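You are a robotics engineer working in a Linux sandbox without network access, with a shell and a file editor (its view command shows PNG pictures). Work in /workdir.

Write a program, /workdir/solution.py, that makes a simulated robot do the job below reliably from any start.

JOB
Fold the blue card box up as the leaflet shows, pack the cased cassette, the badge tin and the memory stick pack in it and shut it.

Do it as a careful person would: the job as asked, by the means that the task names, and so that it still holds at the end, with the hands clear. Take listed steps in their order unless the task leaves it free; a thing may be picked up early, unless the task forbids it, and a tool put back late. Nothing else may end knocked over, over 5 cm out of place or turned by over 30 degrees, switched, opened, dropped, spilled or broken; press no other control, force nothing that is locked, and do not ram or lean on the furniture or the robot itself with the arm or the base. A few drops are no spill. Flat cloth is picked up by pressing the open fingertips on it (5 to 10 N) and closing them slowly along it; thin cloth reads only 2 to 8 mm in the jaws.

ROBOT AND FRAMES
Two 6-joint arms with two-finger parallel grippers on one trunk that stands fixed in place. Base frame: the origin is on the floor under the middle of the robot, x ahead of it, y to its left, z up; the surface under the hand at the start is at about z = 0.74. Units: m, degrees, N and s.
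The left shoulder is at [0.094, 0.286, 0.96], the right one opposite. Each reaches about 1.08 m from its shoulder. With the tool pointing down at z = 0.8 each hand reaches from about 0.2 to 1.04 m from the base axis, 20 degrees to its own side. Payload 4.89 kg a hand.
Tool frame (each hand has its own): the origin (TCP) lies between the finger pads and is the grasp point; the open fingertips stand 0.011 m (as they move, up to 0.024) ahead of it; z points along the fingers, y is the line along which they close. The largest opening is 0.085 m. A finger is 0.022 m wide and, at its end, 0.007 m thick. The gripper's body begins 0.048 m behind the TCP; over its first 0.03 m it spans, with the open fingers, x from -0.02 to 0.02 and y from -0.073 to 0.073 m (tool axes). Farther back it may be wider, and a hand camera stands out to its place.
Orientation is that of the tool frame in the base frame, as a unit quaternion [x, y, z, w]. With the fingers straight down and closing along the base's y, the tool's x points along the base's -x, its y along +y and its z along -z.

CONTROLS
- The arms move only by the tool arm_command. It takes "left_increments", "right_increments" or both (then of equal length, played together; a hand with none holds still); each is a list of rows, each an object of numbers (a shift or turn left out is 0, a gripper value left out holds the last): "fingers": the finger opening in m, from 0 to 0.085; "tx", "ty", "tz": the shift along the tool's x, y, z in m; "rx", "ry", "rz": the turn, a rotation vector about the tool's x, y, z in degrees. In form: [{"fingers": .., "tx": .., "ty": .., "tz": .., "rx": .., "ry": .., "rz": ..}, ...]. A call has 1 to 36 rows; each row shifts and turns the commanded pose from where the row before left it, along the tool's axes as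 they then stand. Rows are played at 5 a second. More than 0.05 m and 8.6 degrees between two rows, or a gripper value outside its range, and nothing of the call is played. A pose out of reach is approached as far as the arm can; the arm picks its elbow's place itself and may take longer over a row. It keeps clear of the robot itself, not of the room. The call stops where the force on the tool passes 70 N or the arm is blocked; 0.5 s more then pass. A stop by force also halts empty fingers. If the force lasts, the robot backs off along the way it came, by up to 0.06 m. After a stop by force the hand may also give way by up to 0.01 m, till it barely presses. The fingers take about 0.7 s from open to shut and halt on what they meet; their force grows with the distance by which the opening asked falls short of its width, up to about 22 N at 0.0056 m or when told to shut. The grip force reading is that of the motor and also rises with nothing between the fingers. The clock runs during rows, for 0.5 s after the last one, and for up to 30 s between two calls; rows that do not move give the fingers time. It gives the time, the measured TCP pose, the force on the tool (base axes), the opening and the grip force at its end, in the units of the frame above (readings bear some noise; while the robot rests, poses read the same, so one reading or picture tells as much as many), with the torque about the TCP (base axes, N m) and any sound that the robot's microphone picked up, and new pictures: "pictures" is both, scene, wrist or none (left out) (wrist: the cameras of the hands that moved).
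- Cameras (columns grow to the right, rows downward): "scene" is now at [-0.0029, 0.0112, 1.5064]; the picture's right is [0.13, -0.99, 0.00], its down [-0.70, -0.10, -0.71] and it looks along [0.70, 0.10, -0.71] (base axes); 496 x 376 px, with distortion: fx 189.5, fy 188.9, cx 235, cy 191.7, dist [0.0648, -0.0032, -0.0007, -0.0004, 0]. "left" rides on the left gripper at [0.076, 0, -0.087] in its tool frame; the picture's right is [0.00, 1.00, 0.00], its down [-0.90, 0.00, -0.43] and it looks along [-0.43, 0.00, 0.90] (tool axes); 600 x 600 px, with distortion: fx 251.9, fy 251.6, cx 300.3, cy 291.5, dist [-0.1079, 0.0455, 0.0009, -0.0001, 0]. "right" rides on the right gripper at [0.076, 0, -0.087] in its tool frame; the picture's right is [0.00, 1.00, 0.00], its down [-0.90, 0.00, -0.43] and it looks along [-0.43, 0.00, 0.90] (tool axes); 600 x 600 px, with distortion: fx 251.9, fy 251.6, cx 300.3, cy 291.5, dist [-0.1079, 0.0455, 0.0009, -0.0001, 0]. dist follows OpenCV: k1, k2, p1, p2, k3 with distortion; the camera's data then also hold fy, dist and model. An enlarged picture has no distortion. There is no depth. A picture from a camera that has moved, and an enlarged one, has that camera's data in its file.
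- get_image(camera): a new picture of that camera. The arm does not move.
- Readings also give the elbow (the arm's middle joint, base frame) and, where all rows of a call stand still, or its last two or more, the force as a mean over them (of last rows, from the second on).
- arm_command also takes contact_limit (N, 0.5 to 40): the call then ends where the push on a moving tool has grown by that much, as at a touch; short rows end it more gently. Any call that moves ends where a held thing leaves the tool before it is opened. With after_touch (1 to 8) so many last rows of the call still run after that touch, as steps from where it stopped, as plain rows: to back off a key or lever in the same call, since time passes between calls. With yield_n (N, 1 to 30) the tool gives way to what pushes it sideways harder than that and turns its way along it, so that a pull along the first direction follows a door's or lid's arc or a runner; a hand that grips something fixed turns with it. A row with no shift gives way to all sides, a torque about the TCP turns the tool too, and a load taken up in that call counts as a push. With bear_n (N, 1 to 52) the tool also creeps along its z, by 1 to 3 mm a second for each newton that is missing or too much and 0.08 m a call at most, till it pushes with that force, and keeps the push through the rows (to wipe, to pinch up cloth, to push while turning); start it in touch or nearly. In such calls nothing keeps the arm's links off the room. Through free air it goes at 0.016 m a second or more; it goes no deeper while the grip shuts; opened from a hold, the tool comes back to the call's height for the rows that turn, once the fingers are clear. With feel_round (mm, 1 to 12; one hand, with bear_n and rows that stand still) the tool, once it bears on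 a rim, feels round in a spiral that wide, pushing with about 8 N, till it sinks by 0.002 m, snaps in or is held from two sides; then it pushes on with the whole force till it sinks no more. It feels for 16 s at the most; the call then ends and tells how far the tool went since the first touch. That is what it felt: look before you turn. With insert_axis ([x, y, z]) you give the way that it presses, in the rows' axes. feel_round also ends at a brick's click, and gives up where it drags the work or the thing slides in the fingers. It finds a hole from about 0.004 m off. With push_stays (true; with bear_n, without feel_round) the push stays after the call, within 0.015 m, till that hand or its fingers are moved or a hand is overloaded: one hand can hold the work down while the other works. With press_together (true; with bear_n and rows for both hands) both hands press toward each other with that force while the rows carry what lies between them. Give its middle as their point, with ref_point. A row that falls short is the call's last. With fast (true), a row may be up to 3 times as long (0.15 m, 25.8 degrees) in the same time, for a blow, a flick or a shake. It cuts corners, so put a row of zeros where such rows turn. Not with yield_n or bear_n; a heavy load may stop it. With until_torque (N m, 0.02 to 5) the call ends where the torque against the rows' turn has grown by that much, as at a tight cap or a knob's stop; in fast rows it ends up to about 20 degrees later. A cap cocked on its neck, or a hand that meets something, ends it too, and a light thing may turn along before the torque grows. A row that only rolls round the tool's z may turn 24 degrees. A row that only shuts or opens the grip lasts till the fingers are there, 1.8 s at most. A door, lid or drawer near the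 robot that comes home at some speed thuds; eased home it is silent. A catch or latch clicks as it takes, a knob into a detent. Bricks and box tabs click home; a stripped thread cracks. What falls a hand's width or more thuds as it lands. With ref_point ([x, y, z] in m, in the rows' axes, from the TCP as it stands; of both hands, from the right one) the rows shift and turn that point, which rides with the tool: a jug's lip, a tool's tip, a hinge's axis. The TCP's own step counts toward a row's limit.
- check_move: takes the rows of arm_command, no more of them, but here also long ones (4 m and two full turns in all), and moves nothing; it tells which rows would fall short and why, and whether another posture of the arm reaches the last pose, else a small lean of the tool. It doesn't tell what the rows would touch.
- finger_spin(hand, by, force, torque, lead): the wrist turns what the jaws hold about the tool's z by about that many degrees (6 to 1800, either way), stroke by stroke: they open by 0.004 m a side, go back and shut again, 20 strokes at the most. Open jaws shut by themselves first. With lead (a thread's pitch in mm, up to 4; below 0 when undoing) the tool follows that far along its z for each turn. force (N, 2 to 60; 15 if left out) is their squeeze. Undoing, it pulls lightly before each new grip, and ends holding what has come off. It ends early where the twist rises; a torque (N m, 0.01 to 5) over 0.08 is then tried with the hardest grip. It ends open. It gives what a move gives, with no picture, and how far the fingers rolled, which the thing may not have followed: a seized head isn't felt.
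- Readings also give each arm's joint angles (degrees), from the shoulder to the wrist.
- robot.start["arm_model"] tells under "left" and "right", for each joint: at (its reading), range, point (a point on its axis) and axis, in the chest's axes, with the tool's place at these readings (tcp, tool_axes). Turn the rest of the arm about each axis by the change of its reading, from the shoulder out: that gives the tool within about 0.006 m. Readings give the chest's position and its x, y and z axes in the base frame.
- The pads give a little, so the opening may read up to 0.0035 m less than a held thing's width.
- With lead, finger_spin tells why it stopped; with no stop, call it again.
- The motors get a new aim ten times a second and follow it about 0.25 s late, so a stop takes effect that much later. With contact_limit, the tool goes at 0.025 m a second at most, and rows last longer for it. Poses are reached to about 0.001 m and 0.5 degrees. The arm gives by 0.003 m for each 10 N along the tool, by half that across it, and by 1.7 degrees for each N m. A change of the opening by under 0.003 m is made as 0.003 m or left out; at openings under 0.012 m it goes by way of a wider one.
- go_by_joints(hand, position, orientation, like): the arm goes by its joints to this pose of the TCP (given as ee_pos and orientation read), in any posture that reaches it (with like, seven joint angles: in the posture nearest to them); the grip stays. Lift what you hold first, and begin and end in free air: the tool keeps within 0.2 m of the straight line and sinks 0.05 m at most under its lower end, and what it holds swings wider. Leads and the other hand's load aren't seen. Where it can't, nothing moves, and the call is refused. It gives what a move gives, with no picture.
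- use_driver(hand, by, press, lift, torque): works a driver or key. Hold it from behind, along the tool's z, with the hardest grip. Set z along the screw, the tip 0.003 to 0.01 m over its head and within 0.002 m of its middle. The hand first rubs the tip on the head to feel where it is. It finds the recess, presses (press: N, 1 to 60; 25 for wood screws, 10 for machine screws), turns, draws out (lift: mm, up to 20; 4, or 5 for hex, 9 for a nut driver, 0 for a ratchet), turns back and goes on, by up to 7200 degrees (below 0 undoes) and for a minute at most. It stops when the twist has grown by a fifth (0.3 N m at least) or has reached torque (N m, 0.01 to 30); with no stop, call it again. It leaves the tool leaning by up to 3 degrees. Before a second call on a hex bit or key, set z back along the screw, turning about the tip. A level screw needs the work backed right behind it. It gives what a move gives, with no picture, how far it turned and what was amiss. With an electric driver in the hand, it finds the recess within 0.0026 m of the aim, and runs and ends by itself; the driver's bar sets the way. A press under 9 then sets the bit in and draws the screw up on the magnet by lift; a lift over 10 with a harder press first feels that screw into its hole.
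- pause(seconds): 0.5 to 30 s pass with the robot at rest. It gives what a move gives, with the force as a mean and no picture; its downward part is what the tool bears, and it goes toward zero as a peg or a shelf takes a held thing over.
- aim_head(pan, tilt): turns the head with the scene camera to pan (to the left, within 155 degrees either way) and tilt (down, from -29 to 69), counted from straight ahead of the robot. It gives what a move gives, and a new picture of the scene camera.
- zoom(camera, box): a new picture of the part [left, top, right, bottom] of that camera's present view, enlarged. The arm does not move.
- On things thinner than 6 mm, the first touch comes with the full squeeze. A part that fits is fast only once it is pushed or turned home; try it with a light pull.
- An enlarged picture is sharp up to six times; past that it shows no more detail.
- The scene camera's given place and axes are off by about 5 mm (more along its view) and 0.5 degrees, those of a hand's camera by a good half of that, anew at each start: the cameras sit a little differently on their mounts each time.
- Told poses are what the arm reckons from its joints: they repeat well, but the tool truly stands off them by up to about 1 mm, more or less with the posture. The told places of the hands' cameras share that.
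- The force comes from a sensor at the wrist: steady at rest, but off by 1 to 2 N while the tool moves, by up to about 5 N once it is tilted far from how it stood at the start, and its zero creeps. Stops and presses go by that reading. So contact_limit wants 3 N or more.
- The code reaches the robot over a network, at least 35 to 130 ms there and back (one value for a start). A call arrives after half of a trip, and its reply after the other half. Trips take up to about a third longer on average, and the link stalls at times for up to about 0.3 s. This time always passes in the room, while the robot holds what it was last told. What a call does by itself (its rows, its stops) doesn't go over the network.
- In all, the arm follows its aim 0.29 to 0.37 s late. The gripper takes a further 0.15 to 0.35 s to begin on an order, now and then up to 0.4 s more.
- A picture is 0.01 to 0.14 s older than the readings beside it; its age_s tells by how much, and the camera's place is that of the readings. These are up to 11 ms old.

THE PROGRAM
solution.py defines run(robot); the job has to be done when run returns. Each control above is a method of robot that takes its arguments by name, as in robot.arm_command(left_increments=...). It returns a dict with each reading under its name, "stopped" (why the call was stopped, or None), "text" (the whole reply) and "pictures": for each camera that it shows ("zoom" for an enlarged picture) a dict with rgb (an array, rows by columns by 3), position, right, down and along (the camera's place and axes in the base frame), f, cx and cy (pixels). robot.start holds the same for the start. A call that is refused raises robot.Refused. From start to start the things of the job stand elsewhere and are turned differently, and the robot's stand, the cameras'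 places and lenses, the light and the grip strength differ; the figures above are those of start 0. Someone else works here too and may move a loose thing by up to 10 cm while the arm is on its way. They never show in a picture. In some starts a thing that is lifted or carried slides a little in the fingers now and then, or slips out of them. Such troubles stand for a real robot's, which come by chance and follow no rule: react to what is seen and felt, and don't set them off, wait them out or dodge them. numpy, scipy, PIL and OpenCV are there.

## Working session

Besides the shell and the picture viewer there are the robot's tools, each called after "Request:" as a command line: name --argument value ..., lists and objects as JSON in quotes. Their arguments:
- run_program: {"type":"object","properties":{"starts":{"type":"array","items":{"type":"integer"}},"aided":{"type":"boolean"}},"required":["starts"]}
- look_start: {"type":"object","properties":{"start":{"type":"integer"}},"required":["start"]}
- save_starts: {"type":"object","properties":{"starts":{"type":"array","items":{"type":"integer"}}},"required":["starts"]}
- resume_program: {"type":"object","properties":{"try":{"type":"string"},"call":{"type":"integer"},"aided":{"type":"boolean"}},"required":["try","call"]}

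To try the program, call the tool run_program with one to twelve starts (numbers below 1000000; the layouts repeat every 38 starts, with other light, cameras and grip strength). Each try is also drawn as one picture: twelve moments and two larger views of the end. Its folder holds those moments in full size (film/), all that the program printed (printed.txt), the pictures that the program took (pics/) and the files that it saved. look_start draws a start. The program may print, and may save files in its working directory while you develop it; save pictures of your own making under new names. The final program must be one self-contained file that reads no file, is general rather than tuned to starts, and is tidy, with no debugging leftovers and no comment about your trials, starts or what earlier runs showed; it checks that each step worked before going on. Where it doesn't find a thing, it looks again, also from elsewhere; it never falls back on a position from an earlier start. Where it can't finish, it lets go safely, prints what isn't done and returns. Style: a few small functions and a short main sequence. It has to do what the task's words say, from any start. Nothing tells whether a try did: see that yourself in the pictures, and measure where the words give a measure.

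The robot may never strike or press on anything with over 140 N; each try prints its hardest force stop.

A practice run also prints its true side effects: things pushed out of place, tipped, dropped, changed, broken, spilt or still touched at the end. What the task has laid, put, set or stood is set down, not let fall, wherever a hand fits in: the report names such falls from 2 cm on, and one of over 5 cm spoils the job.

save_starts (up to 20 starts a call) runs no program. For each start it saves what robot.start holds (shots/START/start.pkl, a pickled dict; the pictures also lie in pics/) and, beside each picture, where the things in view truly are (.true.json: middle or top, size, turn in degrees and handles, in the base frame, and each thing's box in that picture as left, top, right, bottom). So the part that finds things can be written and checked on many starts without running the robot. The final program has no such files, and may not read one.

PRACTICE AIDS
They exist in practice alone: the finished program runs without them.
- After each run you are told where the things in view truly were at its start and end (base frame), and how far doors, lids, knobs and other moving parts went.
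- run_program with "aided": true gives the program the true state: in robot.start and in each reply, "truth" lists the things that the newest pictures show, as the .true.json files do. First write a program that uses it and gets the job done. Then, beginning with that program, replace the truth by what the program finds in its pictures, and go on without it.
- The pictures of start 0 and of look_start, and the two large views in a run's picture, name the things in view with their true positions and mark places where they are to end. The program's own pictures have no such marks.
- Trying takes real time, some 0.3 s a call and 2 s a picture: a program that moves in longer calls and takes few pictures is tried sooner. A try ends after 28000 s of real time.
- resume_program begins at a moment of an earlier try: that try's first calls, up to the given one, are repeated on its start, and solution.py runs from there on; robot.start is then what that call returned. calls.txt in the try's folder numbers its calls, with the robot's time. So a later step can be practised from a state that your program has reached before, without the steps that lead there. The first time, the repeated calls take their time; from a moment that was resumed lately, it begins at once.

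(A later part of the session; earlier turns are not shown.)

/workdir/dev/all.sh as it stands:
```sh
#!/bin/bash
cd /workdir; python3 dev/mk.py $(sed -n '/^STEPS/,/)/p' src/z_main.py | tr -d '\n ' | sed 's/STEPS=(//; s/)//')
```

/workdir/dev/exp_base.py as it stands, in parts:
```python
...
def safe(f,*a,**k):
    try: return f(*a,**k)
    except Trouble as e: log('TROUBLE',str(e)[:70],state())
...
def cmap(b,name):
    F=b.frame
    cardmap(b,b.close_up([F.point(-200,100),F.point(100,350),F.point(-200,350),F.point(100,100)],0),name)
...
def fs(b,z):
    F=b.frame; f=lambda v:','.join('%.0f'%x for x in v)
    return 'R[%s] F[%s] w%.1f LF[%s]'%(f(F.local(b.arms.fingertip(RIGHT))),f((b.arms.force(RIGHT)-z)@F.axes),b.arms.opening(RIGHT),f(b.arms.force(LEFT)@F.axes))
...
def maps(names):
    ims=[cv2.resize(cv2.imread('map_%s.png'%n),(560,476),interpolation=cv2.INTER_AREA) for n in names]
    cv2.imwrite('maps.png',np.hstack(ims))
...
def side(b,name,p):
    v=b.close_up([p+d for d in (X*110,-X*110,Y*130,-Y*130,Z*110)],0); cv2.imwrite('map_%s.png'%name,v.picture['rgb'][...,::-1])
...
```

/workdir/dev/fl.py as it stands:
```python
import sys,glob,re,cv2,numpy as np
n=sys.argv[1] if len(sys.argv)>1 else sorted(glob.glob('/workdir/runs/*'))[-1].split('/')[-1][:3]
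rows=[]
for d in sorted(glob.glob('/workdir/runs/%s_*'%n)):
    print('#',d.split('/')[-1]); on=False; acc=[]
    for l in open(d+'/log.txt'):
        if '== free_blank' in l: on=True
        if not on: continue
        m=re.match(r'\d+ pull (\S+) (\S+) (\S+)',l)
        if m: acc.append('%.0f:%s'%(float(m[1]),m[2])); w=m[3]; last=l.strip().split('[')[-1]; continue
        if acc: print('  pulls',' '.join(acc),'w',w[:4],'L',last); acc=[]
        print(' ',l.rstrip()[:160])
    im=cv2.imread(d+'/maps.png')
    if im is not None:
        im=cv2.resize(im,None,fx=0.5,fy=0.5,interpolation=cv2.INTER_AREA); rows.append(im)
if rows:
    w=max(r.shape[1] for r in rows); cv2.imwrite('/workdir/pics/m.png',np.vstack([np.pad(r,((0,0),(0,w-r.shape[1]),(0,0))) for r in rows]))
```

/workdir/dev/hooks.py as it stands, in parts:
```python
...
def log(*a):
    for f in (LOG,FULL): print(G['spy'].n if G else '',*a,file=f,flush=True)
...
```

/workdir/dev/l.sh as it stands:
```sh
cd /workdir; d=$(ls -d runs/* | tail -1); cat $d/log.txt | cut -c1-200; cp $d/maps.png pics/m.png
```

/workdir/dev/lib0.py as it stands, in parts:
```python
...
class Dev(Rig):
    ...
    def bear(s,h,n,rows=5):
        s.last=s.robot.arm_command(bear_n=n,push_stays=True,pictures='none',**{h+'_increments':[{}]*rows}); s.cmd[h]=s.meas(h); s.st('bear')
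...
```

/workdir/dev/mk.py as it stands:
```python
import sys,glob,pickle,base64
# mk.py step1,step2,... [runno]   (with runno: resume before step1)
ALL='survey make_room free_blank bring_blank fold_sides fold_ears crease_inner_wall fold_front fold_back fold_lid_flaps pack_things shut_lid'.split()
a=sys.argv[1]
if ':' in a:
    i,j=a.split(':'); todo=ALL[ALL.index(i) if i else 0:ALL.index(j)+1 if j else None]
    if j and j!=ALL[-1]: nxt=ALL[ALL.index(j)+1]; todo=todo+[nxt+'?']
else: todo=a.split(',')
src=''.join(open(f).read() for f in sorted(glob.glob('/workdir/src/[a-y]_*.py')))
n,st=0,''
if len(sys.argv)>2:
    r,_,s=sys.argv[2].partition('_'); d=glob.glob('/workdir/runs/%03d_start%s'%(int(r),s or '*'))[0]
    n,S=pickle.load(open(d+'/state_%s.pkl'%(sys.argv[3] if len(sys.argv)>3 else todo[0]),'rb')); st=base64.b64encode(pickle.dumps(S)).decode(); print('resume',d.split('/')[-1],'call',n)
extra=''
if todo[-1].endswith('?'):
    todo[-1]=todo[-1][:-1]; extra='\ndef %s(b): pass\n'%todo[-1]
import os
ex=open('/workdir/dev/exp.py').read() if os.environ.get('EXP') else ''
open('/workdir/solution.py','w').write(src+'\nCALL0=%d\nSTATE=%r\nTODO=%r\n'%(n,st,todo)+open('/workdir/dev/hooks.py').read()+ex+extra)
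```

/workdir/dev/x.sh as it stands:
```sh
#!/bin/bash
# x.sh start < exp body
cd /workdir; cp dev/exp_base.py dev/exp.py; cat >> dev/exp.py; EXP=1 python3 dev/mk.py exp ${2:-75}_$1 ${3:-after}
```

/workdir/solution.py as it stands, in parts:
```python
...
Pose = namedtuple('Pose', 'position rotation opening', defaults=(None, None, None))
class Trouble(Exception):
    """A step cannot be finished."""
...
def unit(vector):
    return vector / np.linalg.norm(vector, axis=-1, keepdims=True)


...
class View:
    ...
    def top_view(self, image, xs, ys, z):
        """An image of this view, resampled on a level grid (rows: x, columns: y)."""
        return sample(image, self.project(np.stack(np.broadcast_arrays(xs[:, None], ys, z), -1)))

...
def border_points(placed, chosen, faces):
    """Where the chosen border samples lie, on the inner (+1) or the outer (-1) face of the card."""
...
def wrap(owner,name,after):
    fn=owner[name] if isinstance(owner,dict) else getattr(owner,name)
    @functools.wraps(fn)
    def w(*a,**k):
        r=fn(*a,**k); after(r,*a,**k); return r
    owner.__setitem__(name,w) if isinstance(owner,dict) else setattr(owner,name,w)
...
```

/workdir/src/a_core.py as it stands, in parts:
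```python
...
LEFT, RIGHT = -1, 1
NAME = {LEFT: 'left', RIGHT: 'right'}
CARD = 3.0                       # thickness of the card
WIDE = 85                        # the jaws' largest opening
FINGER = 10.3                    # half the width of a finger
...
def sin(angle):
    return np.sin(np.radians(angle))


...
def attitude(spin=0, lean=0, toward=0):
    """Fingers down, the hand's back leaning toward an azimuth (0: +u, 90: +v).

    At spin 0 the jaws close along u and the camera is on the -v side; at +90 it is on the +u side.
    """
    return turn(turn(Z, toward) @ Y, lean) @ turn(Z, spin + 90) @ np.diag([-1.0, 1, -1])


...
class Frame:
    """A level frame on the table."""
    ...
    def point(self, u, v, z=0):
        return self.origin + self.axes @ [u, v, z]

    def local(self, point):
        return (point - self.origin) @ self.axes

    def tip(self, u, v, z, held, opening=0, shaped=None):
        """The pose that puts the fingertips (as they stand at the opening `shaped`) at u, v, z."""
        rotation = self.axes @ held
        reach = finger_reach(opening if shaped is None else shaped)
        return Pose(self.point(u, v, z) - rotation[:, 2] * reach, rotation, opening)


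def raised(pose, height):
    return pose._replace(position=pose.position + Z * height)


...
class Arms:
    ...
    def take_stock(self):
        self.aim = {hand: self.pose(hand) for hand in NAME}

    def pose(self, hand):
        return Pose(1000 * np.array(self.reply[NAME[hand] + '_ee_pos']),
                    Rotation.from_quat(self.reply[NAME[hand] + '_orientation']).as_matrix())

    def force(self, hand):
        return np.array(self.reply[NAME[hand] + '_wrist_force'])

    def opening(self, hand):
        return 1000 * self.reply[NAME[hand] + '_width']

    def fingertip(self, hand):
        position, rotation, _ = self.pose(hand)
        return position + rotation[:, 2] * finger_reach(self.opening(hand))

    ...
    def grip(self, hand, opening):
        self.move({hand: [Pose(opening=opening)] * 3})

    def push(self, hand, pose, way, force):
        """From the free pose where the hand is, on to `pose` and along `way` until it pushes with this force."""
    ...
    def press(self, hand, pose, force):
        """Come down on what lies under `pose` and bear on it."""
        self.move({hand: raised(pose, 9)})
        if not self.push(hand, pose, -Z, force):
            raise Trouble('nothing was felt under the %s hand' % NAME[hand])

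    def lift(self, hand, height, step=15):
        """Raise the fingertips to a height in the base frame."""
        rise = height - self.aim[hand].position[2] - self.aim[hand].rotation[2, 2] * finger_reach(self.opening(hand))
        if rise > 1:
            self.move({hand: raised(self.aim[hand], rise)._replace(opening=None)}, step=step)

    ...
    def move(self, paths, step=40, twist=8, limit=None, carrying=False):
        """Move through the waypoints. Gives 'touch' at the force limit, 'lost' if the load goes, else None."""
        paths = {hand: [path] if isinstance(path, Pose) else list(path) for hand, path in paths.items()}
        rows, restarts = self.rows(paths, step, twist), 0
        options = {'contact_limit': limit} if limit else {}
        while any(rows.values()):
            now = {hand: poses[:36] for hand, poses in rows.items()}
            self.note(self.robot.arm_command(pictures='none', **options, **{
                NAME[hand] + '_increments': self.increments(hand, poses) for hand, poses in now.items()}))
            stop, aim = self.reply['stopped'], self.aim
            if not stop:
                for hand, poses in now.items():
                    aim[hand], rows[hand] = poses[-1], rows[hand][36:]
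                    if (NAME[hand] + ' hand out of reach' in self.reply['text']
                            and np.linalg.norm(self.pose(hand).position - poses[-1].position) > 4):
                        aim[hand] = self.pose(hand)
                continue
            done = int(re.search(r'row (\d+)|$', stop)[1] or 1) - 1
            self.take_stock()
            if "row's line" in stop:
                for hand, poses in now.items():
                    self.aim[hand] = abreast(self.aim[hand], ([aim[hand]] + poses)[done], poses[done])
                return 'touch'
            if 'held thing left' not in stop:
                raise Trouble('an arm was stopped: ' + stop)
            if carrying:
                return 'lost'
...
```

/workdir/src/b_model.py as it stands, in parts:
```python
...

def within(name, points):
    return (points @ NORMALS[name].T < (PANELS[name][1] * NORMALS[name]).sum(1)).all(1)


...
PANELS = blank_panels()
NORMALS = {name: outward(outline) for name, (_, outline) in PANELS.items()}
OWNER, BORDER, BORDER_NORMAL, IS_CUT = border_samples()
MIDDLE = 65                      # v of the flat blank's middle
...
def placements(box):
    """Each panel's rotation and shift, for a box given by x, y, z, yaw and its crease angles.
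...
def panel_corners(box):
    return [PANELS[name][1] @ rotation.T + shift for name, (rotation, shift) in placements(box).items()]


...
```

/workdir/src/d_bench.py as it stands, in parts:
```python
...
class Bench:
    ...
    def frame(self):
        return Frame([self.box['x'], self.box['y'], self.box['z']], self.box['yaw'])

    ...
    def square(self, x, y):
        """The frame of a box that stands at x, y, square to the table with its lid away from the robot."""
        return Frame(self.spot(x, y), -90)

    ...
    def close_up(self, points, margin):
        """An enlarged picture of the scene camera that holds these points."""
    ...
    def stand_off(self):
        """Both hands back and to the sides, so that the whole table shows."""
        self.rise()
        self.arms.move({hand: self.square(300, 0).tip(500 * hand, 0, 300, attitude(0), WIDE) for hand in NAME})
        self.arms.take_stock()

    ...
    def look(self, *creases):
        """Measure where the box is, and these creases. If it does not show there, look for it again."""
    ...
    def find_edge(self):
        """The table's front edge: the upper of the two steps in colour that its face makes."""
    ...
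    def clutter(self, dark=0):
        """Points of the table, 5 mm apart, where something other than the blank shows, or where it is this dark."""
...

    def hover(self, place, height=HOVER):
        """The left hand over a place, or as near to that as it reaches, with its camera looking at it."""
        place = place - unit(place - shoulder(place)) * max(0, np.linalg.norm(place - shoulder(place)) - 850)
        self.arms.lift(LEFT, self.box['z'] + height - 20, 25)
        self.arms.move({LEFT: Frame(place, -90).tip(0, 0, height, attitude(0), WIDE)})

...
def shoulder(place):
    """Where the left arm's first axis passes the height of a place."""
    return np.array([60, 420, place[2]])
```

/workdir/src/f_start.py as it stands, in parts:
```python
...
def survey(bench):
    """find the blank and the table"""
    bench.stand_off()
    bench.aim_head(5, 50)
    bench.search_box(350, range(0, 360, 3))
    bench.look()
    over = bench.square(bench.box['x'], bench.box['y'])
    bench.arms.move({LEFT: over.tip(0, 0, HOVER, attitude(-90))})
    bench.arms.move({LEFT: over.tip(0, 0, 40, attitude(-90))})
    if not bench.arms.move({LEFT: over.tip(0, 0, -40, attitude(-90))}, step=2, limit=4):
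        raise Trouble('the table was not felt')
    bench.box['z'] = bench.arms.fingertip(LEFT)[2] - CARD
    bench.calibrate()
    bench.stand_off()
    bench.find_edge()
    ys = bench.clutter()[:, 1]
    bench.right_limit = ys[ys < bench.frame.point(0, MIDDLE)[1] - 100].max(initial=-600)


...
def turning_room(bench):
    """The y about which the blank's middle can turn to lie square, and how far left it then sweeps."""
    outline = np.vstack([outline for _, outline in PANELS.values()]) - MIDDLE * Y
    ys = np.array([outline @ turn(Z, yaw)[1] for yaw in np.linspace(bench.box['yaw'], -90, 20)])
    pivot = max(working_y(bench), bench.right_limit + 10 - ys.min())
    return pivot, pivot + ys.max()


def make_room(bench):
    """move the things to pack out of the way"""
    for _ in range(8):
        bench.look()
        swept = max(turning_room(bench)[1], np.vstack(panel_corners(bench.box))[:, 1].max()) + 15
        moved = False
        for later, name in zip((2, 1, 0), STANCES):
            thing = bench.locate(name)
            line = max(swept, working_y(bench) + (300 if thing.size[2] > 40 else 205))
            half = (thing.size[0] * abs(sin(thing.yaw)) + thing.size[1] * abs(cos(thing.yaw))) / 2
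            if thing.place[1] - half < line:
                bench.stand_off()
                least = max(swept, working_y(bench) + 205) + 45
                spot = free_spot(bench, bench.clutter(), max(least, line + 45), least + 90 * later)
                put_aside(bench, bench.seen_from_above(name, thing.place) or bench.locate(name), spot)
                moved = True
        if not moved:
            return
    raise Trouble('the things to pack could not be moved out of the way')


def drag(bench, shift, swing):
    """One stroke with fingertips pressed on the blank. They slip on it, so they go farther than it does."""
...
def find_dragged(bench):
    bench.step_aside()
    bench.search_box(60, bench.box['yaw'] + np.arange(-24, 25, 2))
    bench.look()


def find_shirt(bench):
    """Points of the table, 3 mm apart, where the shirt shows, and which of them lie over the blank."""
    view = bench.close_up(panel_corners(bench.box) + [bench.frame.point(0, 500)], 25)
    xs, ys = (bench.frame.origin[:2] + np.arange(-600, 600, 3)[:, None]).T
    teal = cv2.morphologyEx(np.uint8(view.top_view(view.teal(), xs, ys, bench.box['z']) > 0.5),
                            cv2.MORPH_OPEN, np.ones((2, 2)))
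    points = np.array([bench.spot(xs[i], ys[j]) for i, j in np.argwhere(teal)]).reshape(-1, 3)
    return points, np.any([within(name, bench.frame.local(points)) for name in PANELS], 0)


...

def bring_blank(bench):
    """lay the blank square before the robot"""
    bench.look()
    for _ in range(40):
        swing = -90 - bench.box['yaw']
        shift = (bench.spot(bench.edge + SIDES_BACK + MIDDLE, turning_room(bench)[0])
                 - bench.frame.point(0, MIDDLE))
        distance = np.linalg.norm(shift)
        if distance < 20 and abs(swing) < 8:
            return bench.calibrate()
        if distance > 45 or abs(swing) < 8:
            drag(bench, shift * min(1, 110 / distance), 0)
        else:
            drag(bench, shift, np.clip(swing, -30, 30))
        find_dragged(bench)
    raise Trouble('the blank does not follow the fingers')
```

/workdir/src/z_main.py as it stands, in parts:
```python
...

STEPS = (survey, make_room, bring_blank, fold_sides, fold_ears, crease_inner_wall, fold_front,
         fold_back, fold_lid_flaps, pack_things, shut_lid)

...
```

View /workdir/pics/m.png

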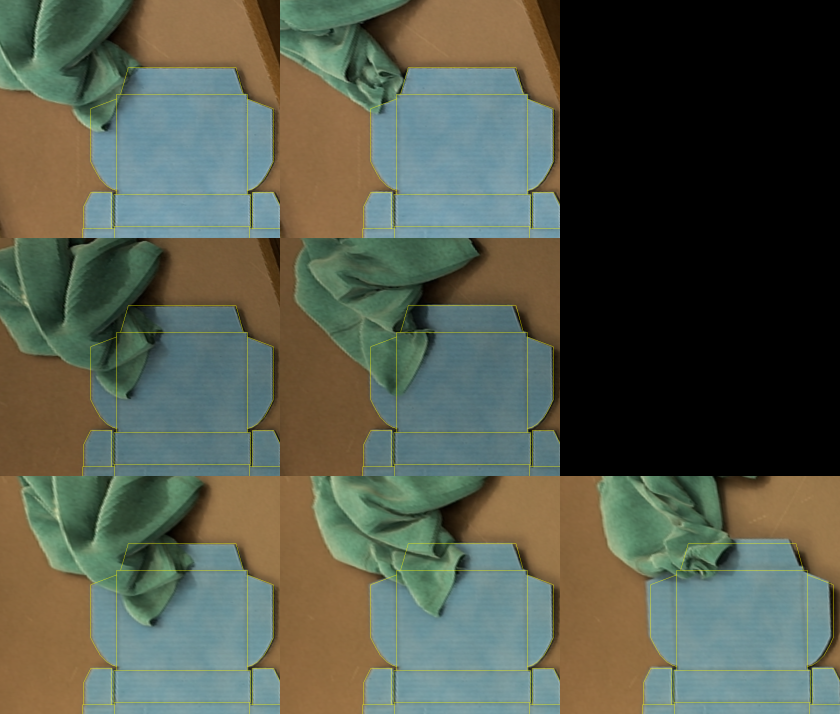

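```bash
cd /workdir; ls runs/083_start47; tail -9 runs/083_start47/full.txt | head -0; grep -v "^  " runs/083_start47/full.txt | tail -12 | cut -c1-150; tail -4 runs/083_start47/calls.txt | cut -c1-250; ls -l --time-style=full-iso runs/08[0-3]*/log.txt runs/07[5-9]*/log.txt | awk '{print $7,$9}' | cut -c1-8,19-
```

```text
calls.txt
film
film.png
full.txt
log.txt
map_f0.png
map_f1.png
maps.png
pics
printed.txt
solution.py
state_free_blank.pkl
state_make_room.pkl
136 tug:923 L[-72,135,97]F[-1,-1,0]w0 R[-117,304,168]F[-1,0,-0]w70 
137 press:145 L[-71,136,16]F[-1,-1,1]w0 R[-117,304,168]F[-1,-0,-0]w70 
138 push:140 L[-71,136,9]F[1,-2,14]w0 R[-117,304,168]F[-1,-0,-0]w70 
139 push:140 L[-71,136,9]F[2,-3,17]w0 R[-116,304,168]F[-1,0,-0]w70 
140 push:140 L[-71,136,9]F[3,-3,18]w0 R[-116,304,168]F[-1,0,-0]w70 
141 push:140 L[-71,136,9]F[3,-3,20]w0 R[-116,304,168]F[-1,0,-0]w70 
142 tug:925 L[-71,136,9]F[3,-4,20]w0 R[-116,303,88]F[-1,0,-0]w70 
143 tug:927 L[-71,136,9]F[2,-3,20]w0 R[-118,305,8]F[-1,2,5]w74 
143 FAILED e
Refused: the controller broke the call off; the robot may have moved

143 FAILED in free_blank Refused('the controller broke the call off; the robot may have moved')
140 279.9 s arm_command
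141 280.8 s arm_command
142 282.1 s arm_command
143 286.8 s arm_command
08:47:46 runs/075_start41/log.txt
08:48:02 runs/075_start47/log.txt
08:48:02 runs/075_start48/log.txt
08:48:44 runs/075_start51/log.txt
08:57:54 runs/076_start48/log.txt
09:05:13 runs/077_start48/log.txt
09:17:40 runs/078_start48/log.txt
09:22:07 runs/079_start48/log.txt
09:31:54 runs/080_start48/log.txt
09:40:19 runs/081_start48/log.txt
09:51:37 runs/082_start48/log.txt
10:09:12 runs/083_start41/log.txt
10:16:51 runs/083_start47/log.txt
10:19:35 runs/083_start51/log.txt
```

```bash
cd /workdir; python3 - <<'E'
s=open('src/a_core.py').read()
old=s[s.index("            if not stop:\n"):s.index("            done = int(")]
new='''            if not stop:
                for hand, poses in now.items():
                    aim[hand], rows[hand] = poses[-1], rows[hand][36:]
                    if (NAME[hand] + ' hand out of reach' in self.reply['text']
                            and np.linalg.norm(self.pose(hand).position - poses[-1].position) > 4):
                        aim[hand] = self.pose(hand)
                rows = self.rows(rows, 40, 8)
                continue
'''
s=s.replace(old,new); open('src/a_core.py','w').write(s)
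E
cat >> dev/exp_base.py <<'E'
def peel_test(b,pinch_uv,hold_uv,hover,zs,opening=55,fmax=50,shots=(),lean=55):
    arms=b.arms; F=b.frame; p=F.point(*pinch_uv); a=p-shoulder(p)
    line=Frame(p,np.degrees(np.arctan2(a[1],a[0]))); h=line.local(F.point(*hold_uv))
    at=lambda u,v,z,l,o=None:line.tip(u,v,z,attitude(0,l,0),o,0)
    hold=lambda back,z:line.tip(h[0]-back,h[1],z+CARD+FINGER*sin(35),attitude(-90,35,180),WIDE)
    arms.move({LEFT:hold(90,70),RIGHT:[at(0,0,160,5,opening),at(0,0,70,5)]}); z=arms.force(RIGHT)
    arms.move({RIGHT:at(0,0,CARD-3,5)},step=5); log('down',fs(b,z))
    arms.move({RIGHT:[at(0,0,CARD-o/20,5,o) for o in range(opening-10,-1,-9)]}); arms.grip(RIGHT,0); log('pinched',fs(b,z))
    arms.move({RIGHT:[at(0,0,20,5),at(5,0,35,lean)]},step=5); z=arms.force(RIGHT)*0+z; log('leaned',fs(b,z))
    arms.move({LEFT:[hold(50,45),hold(0,40)]},step=10); arms.move({LEFT:hold(0,hover)},step=4); log('held',fs(b,z))
    out=[]
    for k,zz in enumerate(zs):
        safe(arms.move,{RIGHT:at(h[0]+8,h[1],zz,lean)},step=3); T=np.linalg.norm(arms.force(RIGHT)-z)
        out.append('%d:%.0f/%.0f/w%.1f'%(zz,T,np.linalg.norm(arms.force(LEFT)),arms.opening(RIGHT)))
        if k in shots: side(b,'s%d'%k,line.origin)
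        if T>fmax or arms.opening(RIGHT)<0.7 or np.linalg.norm(arms.force(LEFT))>60: break
    log(*out); side(b,'a',line.origin)
    arms.move({RIGHT:at(h[0]+25,h[1],50,lean)},step=6); arms.move({LEFT:[hold(0,40),hold(60,70)]},step=10)
    arms.move({RIGHT:at(10,0,20,5)},step=8); arms.grip(RIGHT,70); arms.lift(RIGHT,900); b.look(); b.stand_off(); cmap(b,'b')
E
sed -i 's/cut -c1-200/cut -c1-420/' dev/l.sh
dev/x.sh 51 <<'E'
def exp(b):
    peel_test(b,(-44,203),(-47,220),3,range(45,180,7),shots=(2,))
    maps(['s2','a','b'])
E
```

```text
resume 075_start51 call 142
```

Request:
resume_program --try "075_start51" --call 142

```text
start 51: the program ran to its end; ended at 355 s after 33 calls; force stops 1, the hardest at 82 N; side effects: merch tee is still touched; picture: runs/084_start51/film.png
truly, at the start (base frame, m): blue card box middle [0.71, -0.218, 0.742], turned 168.0 degrees; cased cassette middle [0.746, 0.009, 0.775], turned 5.0 degrees; blue card box inside top [0.71, -0.22, 0.743], turned 168.0 degrees; badge tin middle [0.646, 0.147, 0.749], turned -53.0 degrees; memory stick pack middle [0.881, 0.025, 0.748], turned -119.0 degrees; blue card box back wall middle [0.69, -0.315, 0.742], turned to 0.4 degrees (shut 90.0, open 0.0); blue card box right back ear middle [0.574, -0.291, 0.742], turned to -0.0 degrees (shut 90.0, open 0.0); cover nut middle [0.704, 0.34, 0.855], turned -90.0 degrees; blue card box lid middle [0.671, -0.408, 0.743], turned to 0.3 degrees (shut 90.0, open 0.0); blue card box right side middle [0.593, -0.194, 0.742], turned to -0.0 degrees (shut 90.0, open 0.0); blue card box right lid wing middle [0.563, -0.388, 0.743], turned to -0.0 degrees (shut 90.0, open 0.0); tape echo mix knob middle [0.65, 0.256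, 0.778], turned to 135.0 degrees (shut 0.0, open 270.0); head cover middle [0.704, 0.34, 0.827], turned -90.0 degrees; tape echo repeat knob middle [0.65, 0.298, 0.778], turned to 135.0 degrees (shut 0.0, open 270.0); blue card box left back ear middle [0.806, -0.339, 0.742], turned to -0.0 degrees (shut 90.0, open 0.0); tape echo time knob middle [0.65, 0.34, 0.778], turned to 135.0 degrees (shut 0.0, open 270.0)
truly, at the end (base frame, m): blue card box middle [0.71, -0.231, 0.742], turned 166.0 degrees; cased cassette middle [0.541, 0.38, 0.775], turned 0.0 degrees; blue card box inside top [0.71, -0.233, 0.743], turned 166.0 degrees; badge tin middle [0.539, 0.289, 0.749], turned -47.0 degrees; memory stick pack middle [0.54, 0.2, 0.748], turned -180.0 degrees; blue card box left lid wing middle [0.769, -0.448, 0.747], turned to 0.0 degrees (shut 90.0, open 0.0); blue card box lid middle [0.664, -0.419, 0.746], turned to 4.5 degrees (shut 90.0, open 0.0); blue card box lid flap middle [0.643, -0.506, 0.753], turned to 1.3 degrees (shut 90.0, open 0.0); teal t-shirt middle [0.721, -0.56, 0.766], its own corners (two of the hem, then the upper outer ends) [[0.667, -0.577, 0.746], [0.697, -0.535, 0.742], [0.734, -0.589, 0.741], [0.733, -0.47, 0.753]], the middle of its top edge [0.748, -0.51, 0.741], 19% lying open; blue card box back wall middle [0.686, -0.328, 0.742], turned to -0.6 degrees (shut 90.0, open 0.0); blue card box left back ear middle [0.802, -0.355, 0.742], turned to -0.0 degrees (shut 90.0, open 0.0); blue card box right lid wing middle [0.557, -0.396, 0.747], turned to -0.0 degrees (shut 90.0, open 0.0); blue card box right back ear middle [0.571, -0.299, 0.744], turned to 0.1 degrees (shut 90.0, open 0.0); blue card box left side middle [0.826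, -0.26, 0.742], turned to 0.5 degrees (shut 90.0, open 0.0); blue card box right side middle [0.594, -0.203, 0.744], turned to 6.3 degrees (shut 90.0, open 0.0); blue card box front wall middle [0.734, -0.135, 0.742], turned to 0.8 degrees (shut 90.0, open 0.0)
truly, parts that move: blue card box back wall turns from 90 (shut) to 0 (open) degrees: 0.4 at the start, -0.7 to 3.8 on the way, -0.6 at the end; blue card box right back ear turns from 90 (shut) to 0 (open) degrees: -0 at the start, -0 to 0.2 on the way, 0.1 at the end; blue card box lid turns from 90 (shut) to 0 (open) degrees: 0.3 at the start, -0.5 to 20.3 on the way, 4.5 at the end; blue card box right side turns from 90 (shut) to 0 (open) degrees: -0 at the start, -0 to 20.7 on the way, 6.3 at the end; blue card box right lid wing turns from 90 (shut) to 0 (open) degrees: -0 at the start, -0 to -0 on the way, -0 at the end; tape echo mix knob turns from 0 (shut) to 270 (open) degrees: 135 at the start, 135 to 135 on the way, 135 at the end; tape echo repeat knob turns from 0 (shut) to 270 (open) degrees: 135 at the start, 135 to 135 on the way, 135 at the end; blue card box left back ear turns from 90 (shut) to 0 (open) degrees: -0 at the start, -0 to -0 on the way, -0 at the end
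FAILED in exp Trouble('an arm was stopped: stopped in row 4 (left hand): the force on the tool passed its limit at 82 N (the readings are from after the stop) (hand on the other arm); the commanded pose is now the measured one')
```

```bash
/workdir/dev/l.sh
```

```text
142 == exp t=0
144 down R[-44,204,8] F[-3,2,10] w57.9 LF[0,-1,2]
146 pinched R[-42,202,8] F[3,-2,16] w1.9 LF[-0,-0,1]
147 leaned R[-45,206,33] F[-1,0,-2] w1.6 LF[0,-1,1]
148   NOTE left hand out of reach, approached as far as the arm can: row 9 (row 9: joint 3 at its end (1 is at the shoulder); short by 0.008 m and 0.0 degrees)
149   NOTE left hand out of reach, approached as far as the arm can: row 2 (row 2: joint 3 at its end (1 is at the shoulder); short by 0.005 m and 0.0 degrees)
149 held R[-45,206,32] F[-2,0,-2] w1.6 LF[0,-1,1]
168   STOP stopped in row 3 (right hand): the held thing left the tool; the commanded pose is now the
169 45:2/1/w1.6 52:3/1/w1.6 59:3/1/w1.6 66:3/1/w1.6 73:3/2/w1.9 80:5/4/w1.9 87:7/6/w1.9 94:7/7/w1.9 101:11/10/w1.9 108:14/14/w1.9 115:17/18/w2.4 122:20/21/w2.4 129:22/25/w2.4 136:20/25/w1.9 143:23/28/w2.4 150:24/30/w2.9 157:26/33/w2.4 164:3/1/w0.0
172   NOTE left hand out of reach, approached as far as the arm can: row 1 (row 1: joint 3 at its end (1 is at the shoulder); short by 0.009 m and 0.0 degrees)
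175   STOP stopped in row 4 (left hand): the force on the tool passed its limit at 82 N (the readings
175 FAILED ,'b')
                                                                  ~~~~~~~~~^^^^^^^^^^^
  File "solution.py", line 153, in lift
    self.move({hand: raised(self.aim[hand], rise)._replace(opening=None)}, step=step)
    ~~~~~~~~~^^^^^^^^^^^^^^^^^^^^^^^^^^^^^^^^^^^^^^^^^^^^^^^^^^^^^^^^^^^^^^^^^^^^^^^^
  File "solution.py", line 1471, in w
    r=fn(*a,**k); after(r,*a,**k); return r
  File "solution.py", line 210, in move
    raise Trouble('an arm was stopped: ' + stop)
<run_path>.Trouble: an arm was stopped: stopped in row 4 (left hand): the force on the tool passed its limit at 82 N (the readings are from after the stop) (hand on the other arm); the commanded pose is now the measured one

cp: cannot stat 'runs/084_start51/maps.png': No such file or directory
```

View /workdir/pics/m.png

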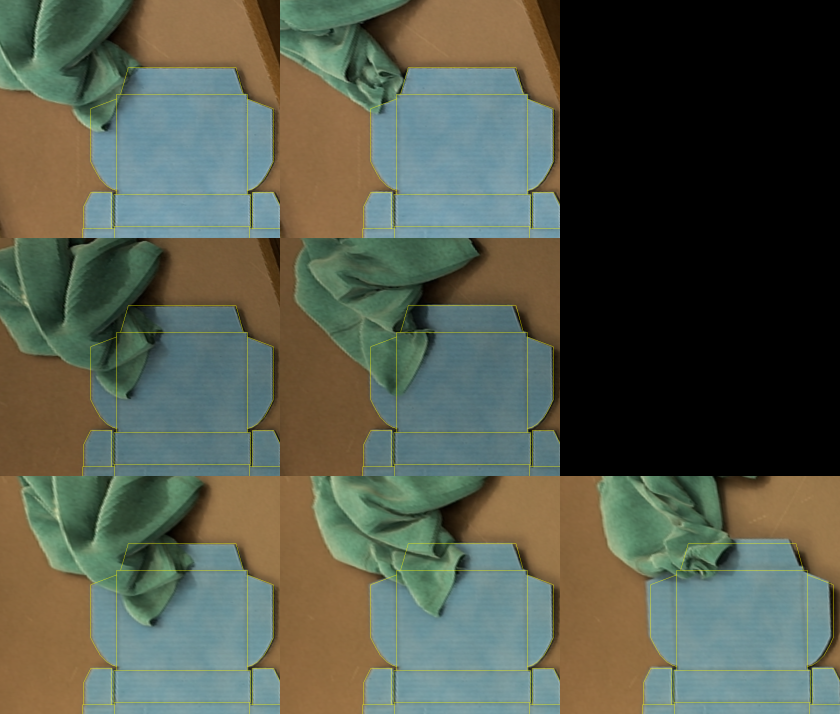

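```bash
cd /workdir; python3 - <<'E'
import cv2,numpy as np
d='runs/084_start51/'
ims=[cv2.imread(d+'map_%s.png'%n) for n in ('s2','a')]+[cv2.imread(f) for f in sorted(__import__('glob').glob(d+'film/*'))[-4:-3]]
cv2.imwrite('pics/m.png',np.hstack([cv2.resize(i,(500,380),interpolation=cv2.INTER_AREA) for i in ims]))
E
ls runs/084_start51/film | tr '\n' ' '; grep -n "^14[6-9]\|^16[6-8]" runs/084_start51/full.txt | cut -c1-130
```

```text
00_0s.png 01_26s.png 02_43s.png 03_72s.png 04_94s.png 05_115s.png 06_141s.png 07_172s.png 08_202s.png 09_256s.png 10_311s.png 11_355s.png 6:146 grip:130 L[22,161,81]F[-0,-0,1]w85 R[-42,202,8]F[3,-3,16]w2 
7:146 pinched R[-42,202,8] F[3,-2,16] w1.9 LF[-0,-0,1]
8:147 peel_test:1620 L[22,162,81]F[0,-1,1]w85 R[-45,206,33]F[-2,-0,-1]w2 
9:147 leaned R[-45,206,33] F[-1,0,-2] w1.6 LF[0,-1,1]
10:148   NOTE left hand out of reach, approached as far as the arm can: row 9 (row 9: joint 3 at its end (1 is at the shoulder); s
11:148 peel_test:1621 L[-26,202,53]F[0,-1,0]w85 R[-45,206,33]F[-2,-0,-2]w2 
12:149   NOTE left hand out of reach, approached as far as the arm can: row 2 (row 2: joint 3 at its end (1 is at the shoulder); s
13:149 peel_test:1621 L[-26,202,50]F[0,-1,1]w85 R[-45,206,32]F[-2,-0,-1]w2 
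14:149 held R[-45,206,32] F[-2,0,-2] w1.6 LF[0,-1,1]
30:166 safe:1515 L[-27,204,69]F[4,-5,29]w86 R[-52,224,145]F[-5,2,-23]w3 
31:167 safe:1515 L[-27,204,71]F[6,-5,32]w86 R[-52,224,152]F[-5,3,-25]w2 
32:168   STOP stopped in row 3 (right hand): the held thing left the tool; the commanded pose is now the
```

View /workdir/pics/m.png

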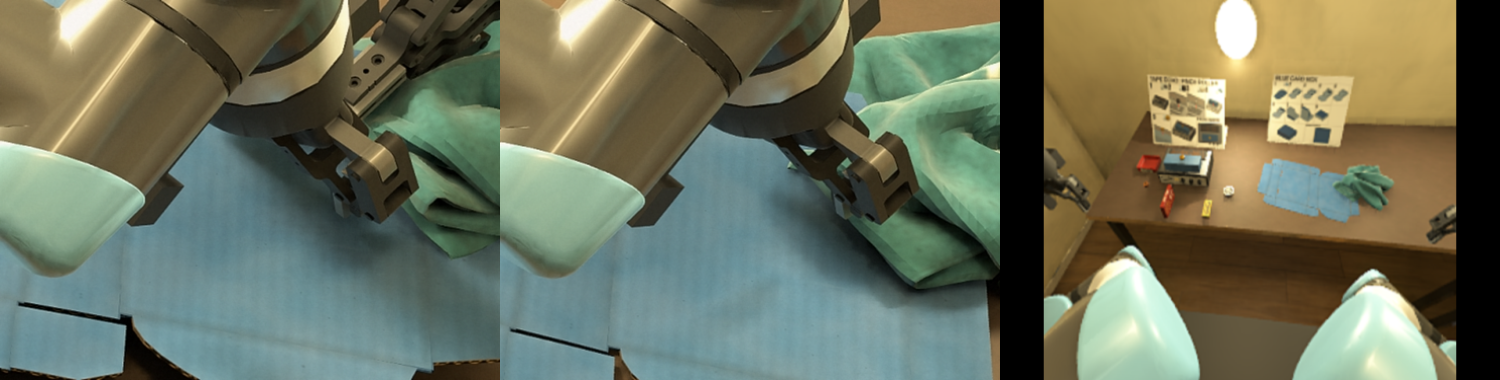

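```bash
cd /workdir; cat >> dev/exp_base.py <<'E'
def level_test(b,seam_uv,angle,bite,hold_back,tmax=50,travel_max=170,hold_force=56,opening=70,wig=25):
    arms=b.arms; F=b.frame; line=Frame(F.point(*seam_uv),F.yaw+angle); way=line.axes[:,0]
    hold=b.square(*line.point(-hold_back,0)[:2]).tip(0,0,CARD+3,attitude(-90,20,200))
    jaws=lambda t,z,o=None,a=0:line.tip(bite+t,a,z,attitude(0,8,0),o,0)
    arms.move({LEFT:raised(hold,90),RIGHT:jaws(0,160,opening)}); arms.press(LEFT,hold,20)
    arms.move({RIGHT:jaws(0,80)}); zero=arms.force(RIGHT)
    arms.move({RIGHT:jaws(0,-4)},step=5,limit=14); log('down',fs(b,zero))
    arms.move({RIGHT:[jaws(0,3-o/11,o) for o in range(opening-10,-1,-10)]}); arms.grip(RIGHT,0); log('pinched',fs(b,zero))
    arms.move({RIGHT:jaws(0,8)},step=5); arms.push(LEFT,arms.aim[LEFT],-Z,hold_force-20)
    t,out,top,side_=0,[],0,1; L0=arms.fingertip(LEFT)
    for k in range(45):
        T=(zero-arms.force(RIGHT))@way; top=max(top,T); a=0
        if arms.opening(RIGHT)<0.7 or t>travel_max or (top>20 and T<4): break
        if T>tmax-8: side_=-side_; a=wig*side_; t+=(tmax-T)/3
        else: t+=np.clip((tmax+4-T)/2,3,14)
        safe(arms.move,{RIGHT:jaws(t,7,None,a)},step=4)
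        out.append('%.0f%s:%.0f'%(t,' <>'[int(np.sign(a))].strip(),(zero-arms.force(RIGHT))@way)+('(w%.0f L%.0f,%.0f)'%(arms.opening(RIGHT),arms.force(LEFT)@way,arms.force(LEFT)[2]) if k%4==0 else ''))
        if np.linalg.norm(arms.force(LEFT))>67: break
    log(*out); side(b,'a',line.point(40,0))
    arms.move({RIGHT:jaws(max(t-70,0),15)},step=6); arms.grip(RIGHT,WIDE); arms.lift(RIGHT,880); arms.move({LEFT:raised(hold,8)},step=3)
    b.look(); b.stand_off(); cmap(b,'b')
E
dev/x.sh 51 <<'E'
def exp(b):
    b.arms.take_stock(); b.box.update(x=689.7,y=-249.1,yaw=-183.3)
    b.stand_off()
    level_test(b,(-50,265),90,72,190)
    maps('ab')
E
```

```text
resume 075_start51 call 142
```

Request:
resume_program --try "083_start51" --call 200

```text
start 51: the program ran to its end; ended at 459 s after 39 calls; force stops 1, the hardest at 70 N; side effects: merch tee was pushed out of place; picture: runs/085_start51/film.png
truly, at the start (base frame, m): blue card box middle [0.71, -0.218, 0.742], turned 168.0 degrees; cased cassette middle [0.746, 0.009, 0.775], turned 5.0 degrees; blue card box inside top [0.71, -0.22, 0.743], turned 168.0 degrees; badge tin middle [0.646, 0.147, 0.749], turned -53.0 degrees; memory stick pack middle [0.881, 0.025, 0.748], turned -119.0 degrees; blue card box back wall middle [0.69, -0.315, 0.742], turned to 0.4 degrees (shut 90.0, open 0.0); blue card box right back ear middle [0.574, -0.291, 0.742], turned to -0.0 degrees (shut 90.0, open 0.0); cover nut middle [0.704, 0.34, 0.855], turned -90.0 degrees; blue card box lid middle [0.671, -0.408, 0.743], turned to 0.3 degrees (shut 90.0, open 0.0); blue card box right side middle [0.593, -0.194, 0.742], turned to -0.0 degrees (shut 90.0, open 0.0); blue card box right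 lid wing middle [0.563, -0.388, 0.743], turned to -0.0 degrees (shut 90.0, open 0.0); tape echo mix knob middle [0.65, 0.256, 0.778], turned to 135.0 degrees (shut 0.0, open 270.0); head cover middle [0.704, 0.34, 0.827], turned -90.0 degrees; tape echo repeat knob middle [0.65, 0.298, 0.778], turned to 135.0 degrees (shut 0.0, open 270.0); blue card box left back ear middle [0.806, -0.339, 0.742], turned to -0.0 degrees (shut 90.0, open 0.0); tape echo time knob middle [0.65, 0.34, 0.778], turned to 135.0 degrees (shut 0.0, open 270.0)
truly, at the end (base frame, m): blue card box middle [0.684, -0.306, 0.742], turned 168.0 degrees; cased cassette middle [0.541, 0.379, 0.775], turned 0.0 degrees; blue card box inside top [0.683, -0.307, 0.743], turned 168.0 degrees; badge tin middle [0.541, 0.29, 0.749], turned -53.0 degrees; memory stick pack middle [0.54, 0.2, 0.748], turned 180.0 degrees; blue card box right lid wing middle [0.535, -0.474, 0.746], turned to 0.7 degrees (shut 90.0, open 0.0); blue card box right back ear middle [0.546, -0.376, 0.742], turned to 0.7 degrees (shut 90.0, open 0.0); blue card box lid flap middle [0.623, -0.582, 0.75], turned to 0.3 degrees (shut 90.0, open 0.0)
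truly, parts that move: blue card box back wall turns from 90 (shut) to 0 (open) degrees: 0.4 at the start, -0.3 to 2.2 on the way, 1.2 at the end; blue card box right back ear turns from 90 (shut) to 0 (open) degrees: -0 at the start, -0 to 0.7 on the way, 0.7 at the end; blue card box lid turns from 90 (shut) to 0 (open) degrees: 0.3 at the start, -1.1 to 3.5 on the way, 1.5 at the end; blue card box right side turns from 90 (shut) to 0 (open) degrees: -0 at the start, -0 to 0.6 on the way, 0.6 at the end; blue card box right lid wing turns from 90 (shut) to 0 (open) degrees: -0 at the start, -0 to 0.8 on the way, 0.7 at the end; tape echo mix knob turns from 0 (shut) to 270 (open) degrees: 135 at the start, 135 to 135 on the way, 135 at the end; tape echo repeat knob turns from 0 (shut) to 270 (open) degrees: 135 at the start, 135 to 135 on the way, 135 at the end; blue card box left back ear turns from 90 (shut) to 0 (open) degrees: -0 at the start, -0 to 0.9 on the way, 0.8 at the end
```

```bash
sed -i 's/cut -c1-420/cut -c1-700/' /workdir/dev/l.sh; /workdir/dev/l.sh
```

```text
142 == exp t=0
144   NOTE left hand out of reach, approached as far as the arm can: row 24 (row 24: joint 3 at its end (1 is at the shoulder); short by 0.006 m and 1.0 degrees)
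152 down R[-51,339,9] F[-0,2,8] w71.2 LF[3,-1,19]
154 pinched R[-52,333,7] F[-1,-11,9] w7.7 LF[-0,4,18]
167   STOP stopped in row 3 (left hand): the force on the tool passed its limit at 70 N (the readings
167 TROUBLE an arm was stopped: stopped in row 3 (left hand): the force on the too  L[-53,88,7]F[-1,-3,5]w0 R[-47,400,6]F[-1,0,1]w4
167 14:27(w8 L8,51) 27:17 41:24 55:25 69:35(w6 L21,49) 79:44 81>:-1
173   NOTE left hand out of reach, approached as far as the arm can: row 3 (row 3: joint 3 at its end (1 is at the shoulder); short by 0.021 m and 0.0 degrees)
175 LOOK FAILED 0.19 689.7,-249.1,-183.3
179 look 0.59 684.1,-306.3,-192.4
181 done t=459
```

View /workdir/pics/m.png

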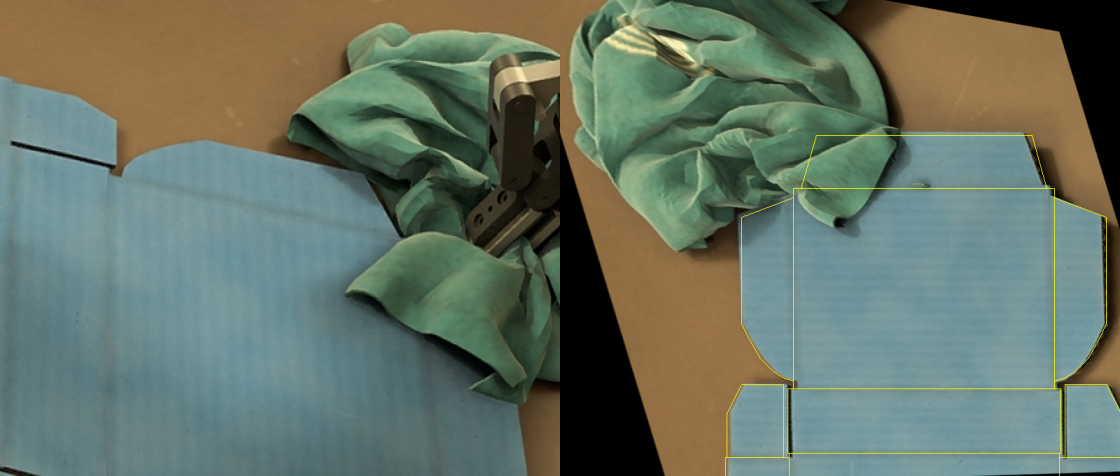

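```bash
cd /workdir; python3 - <<'E'
s=open('src/f_start.py').read()
a=s.index('def find_shirt'); b=s.index('def bring_blank')
s=s[:a]+s[b:]
s=s.replace('''    bench.find_edge()
    ys = bench.clutter()[:, 1]
    bench.right_limit = ys[ys < bench.frame.point(0, MIDDLE)[1] - 100].max(initial=-600)
''','''    bench.find_edge()
    bench.find_right_limit()
''')
s=s.replace('def make_room(bench):','def make_room(bench, beside=15):').replace(
"swept = max(turning_room(bench)[1], np.vstack(panel_corners(bench.box))[:, 1].max()) + 15",
"swept = max(turning_room(bench)[1] + 15, np.vstack(panel_corners(bench.box))[:, 1].max() + beside)")
open('src/f_start.py','w').write(s)
s=open('src/d_bench.py').read()
s=s.replace('''    def hover(self''','''    def find_right_limit(self):
        """The y at which what lies to the right of the blank begins."""
        ys = self.clutter()[:, 1]
        self.right_limit = ys[ys < self.frame.point(0, MIDDLE)[1] - 100].max(initial=-600)

    def hover(self''')
open('src/d_bench.py','w').write(s)
s=open('src/b_model.py').read()
s=s.replace('''def within(name, points):
    return (points @ NORMALS[name].T < (PANELS[name][1] * NORMALS[name]).sum(1)).all(1)''','''def within(name, points, margin=0):
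    return (points @ NORMALS[name].T < (PANELS[name][1] * NORMALS[name]).sum(1) + margin).all(1)''')
open('src/b_model.py','w').write(s)
open('src/f_tshirt.py','w').write('''

# ------------------------------------------------------------------ a shirt that has caught on the blank

def shirt_points(bench, reach):
    """Points of the table, 3 mm apart, where the shirt shows within this reach of the blank."""
    corners = np.vstack(panel_corners(bench.box))
    view = bench.close_up([corners], reach)
    xs, ys = (np.arange(max(low - reach, least), high + reach, 3) for low, high, least
              in zip(corners.min(0), corners.max(0), (bench.edge, -1000)))
    teal = np.uint8(view.top_view(view.teal(), xs, ys, bench.box['z']) > 0.5)
    _, labels = cv2.connectedComponents(cv2.morphologyEx(teal, cv2.MORPH_OPEN, np.ones((3, 3))))
    largest = labels == 1 + np.bincount(labels.ravel(), minlength=2)[1:].argmax()
    return np.array([bench.spot(xs[i], ys[j]) for i, j in np.argwhere(largest)]).reshape(-1, 3)


def caught_cloth(bench):
    """The points of the shirt that lie on the blank or touch it."""
    points = shirt_points(bench, 40)
    return points[np.any([within(name, bench.frame.local(points), 9) for name in PANELS], 0)]


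def pinch_cloth(bench, line):
    """Gather the cloth at a frame's origin in the right hand's jaws. Gives the hand's pose along that frame."""
    arms = bench.arms

    def jaws(u, z, opening=None):
        return line.tip(u, 0, z, attitude(0, 8, 0), opening, 0)

    arms.move({RIGHT: [jaws(0, 160, 70), jaws(0, 80)]})
    arms.move({RIGHT: jaws(0, -4)}, step=5, limit=14)
    arms.move({RIGHT: [jaws(0, 3 - opening / 11, opening) for opening in range(60, -1, -10)]})
    arms.grip(RIGHT, 0)
    arms.move({RIGHT: jaws(0, 9)}, step=5)
    return jaws


def tug(bench, caught, way):
    """Hold the blank down and draw the cloth beside it away, no harder than the hold can bear."""
    arms = bench.arms
    line = Frame(caught.mean(0), np.degrees(np.arctan2(way[1], way[0])))
    border = line.local(border_points(placements(bench.box), slice(None), 0 * IS_CUT))
    spots = [line.point(line.local(caught)[:, 0].min() - back, 0) for back in range(45, 200, 10)]
    spot = min(spots, key=lambda spot: max(np.linalg.norm(spot - shoulder(spot)), 985))
    hold = bench.square(*spot[:2]).tip(0, 0, CARD + 5, attitude(-90, 35, 200))
    arms.move({LEFT: raised(hold, 90)})
    arms.press(LEFT, hold, 20)
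    jaws = pinch_cloth(bench, Frame(line.point(border[np.abs(border[:, 1]) < 18, 0].max() + 43, 0), line.yaw))
    arms.push(LEFT, arms.aim[LEFT], -Z, 33)
    travel, pulls = 0, [0]
    while travel < (150 if max(pulls) > 12 else 75) and pulls[-1] < 47 and np.linalg.norm(arms.force(LEFT)) < 63:
        travel += np.clip((52 - pulls[-1]) / 2.5, 4, 15)
        arms.move({RIGHT: jaws(travel, 8)}, step=4)
        pulls.append(-arms.force(RIGHT) @ way)
        print('pull', travel, round(pulls[-1]), arms.opening(RIGHT), arms.force(LEFT).round())
        if pulls[-1] < 4 and max(pulls) > 12:
            break
    if max(pulls) > 12:
        arms.move({RIGHT: jaws(min(travel, 45), 12)}, step=6)
    arms.grip(RIGHT, WIDE)
    arms.move({LEFT: raised(hold, 8)}, step=3)


def return_shirt(bench, home):
    """Draw the shirt back until its middle is where it was."""
    for _ in range(4):
        bench.stand_off()
        middle = shirt_points(bench, 400).mean(0)
        off = home - middle
        if np.linalg.norm(off) < 20:
            return
        jaws = pinch_cloth(bench, bench.square(*(middle + 30 * unit(off))[:2]))
        bench.arms.move({RIGHT: Pose(jaws(0, 20).position + unit(off) * min(1.6 * np.linalg.norm(off), 90))}, step=8)
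        bench.arms.grip(RIGHT, WIDE)


def free_blank(bench):
    """get the blank clear of the shirt"""
    bench.stand_off()
    if not len(caught_cloth(bench)):
        return
    home = shirt_points(bench, 400).mean(0)
    for _ in range(9):
        caught, middle = caught_cloth(bench), shirt_points(bench, 400).mean(0)
        if not len(caught):
            return_shirt(bench, home)
            bench.stand_off()
            return bench.find_right_limit()
        way = unit(middle - caught.mean(0))
        followed = (home - middle) @ way
        if followed < 25:
            make_room(bench, 110)
            drag(bench, way * max(followed - 55, -90), 0)
        else:
            tug(bench, caught, way)
        find_dragged(bench)
        bench.stand_off()
    return_shirt(bench, home)
    raise Trouble('the shirt does not come off the blank')
''')
s=open('src/z_main.py').read()
s=s.replace("STEPS = (survey, make_room, bring_blank, fold_sides, fold_ears, crease_inner_wall, fold_front,\n         fold_back,","STEPS = (survey, free_blank, make_room, bring_blank, fold_sides, fold_ears, crease_inner_wall,\n         fold_front, fold_back,")
open('src/z_main.py','w').write(s)
E
sed -i "s/ALL='survey make_room free_blank/ALL='survey free_blank make_room/" dev/mk.py
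cp dev/exp_base.py dev/exp.py; cat >> dev/exp.py <<'E'
print=lambda *a,**k: log(*a) if 'file' not in k else __import__('builtins').print(*a,**k)
_sp=shirt_points; MAPS=[]
def truth_shirt(b):
    b.arms.move({RIGHT:b.square(690,-520).tip(0,0,260,attitude(90),WIDE)}); T=b.robot.get_image(camera='right').get('truth',[]); t=[t for t in T if 'shirt' in t['name']]
    b.stand_off()
    if t:
        t=t[0]; P=np.array([t['centre']]+t['own_corners']+[t['neck']])*1000
        if 'P0' not in G: G['P0']=P
        return '%s%s'%((P-G['P0'])[0,:2],np.linalg.norm(P-G['P0'],axis=1)[1:].round())
def shirt_points(b,reach):
    r=_sp(b,reach)
    if reach>100:
        n='f%d'%len(MAPS); MAPS.append(n); v=G['view']
        im=np.uint8(np.clip(v.top_view(v.picture['rgb'],np.arange(960.,450,-1),np.arange(-200.,-800,-1),742),0,255)); cv2.imwrite('map_%s.png'%n,im[...,::-1]); maps(MAPS[1:][-6:] or MAPS)
        G.setdefault('home',r.mean(0)); log('teal',len(r),(r.mean(0)-G['home'])[:2],'T',truth_shirt(b))
    return r
wrap(globals(),'caught_cloth',lambda r,b:log('caught',len(r),b.frame.local(r).mean(0)[:2] if len(r) else ''))
wrap(globals(),'drag',lambda r,b,s,w:log('drag',s[:2],w))
def after(b): pass
E
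cp dev/exp.py dev/exp_free.py
sed -i "s/if not on: continue/if not on or re.match(r'\\\\d+ (above|look |pick)',l): continue/" dev/fl.py
EXP=1 python3 dev/mk.py survey,free_blank,after; python3 -m pyflakes solution.py | head
```

```text
python3.13: No module named pyflakes
```

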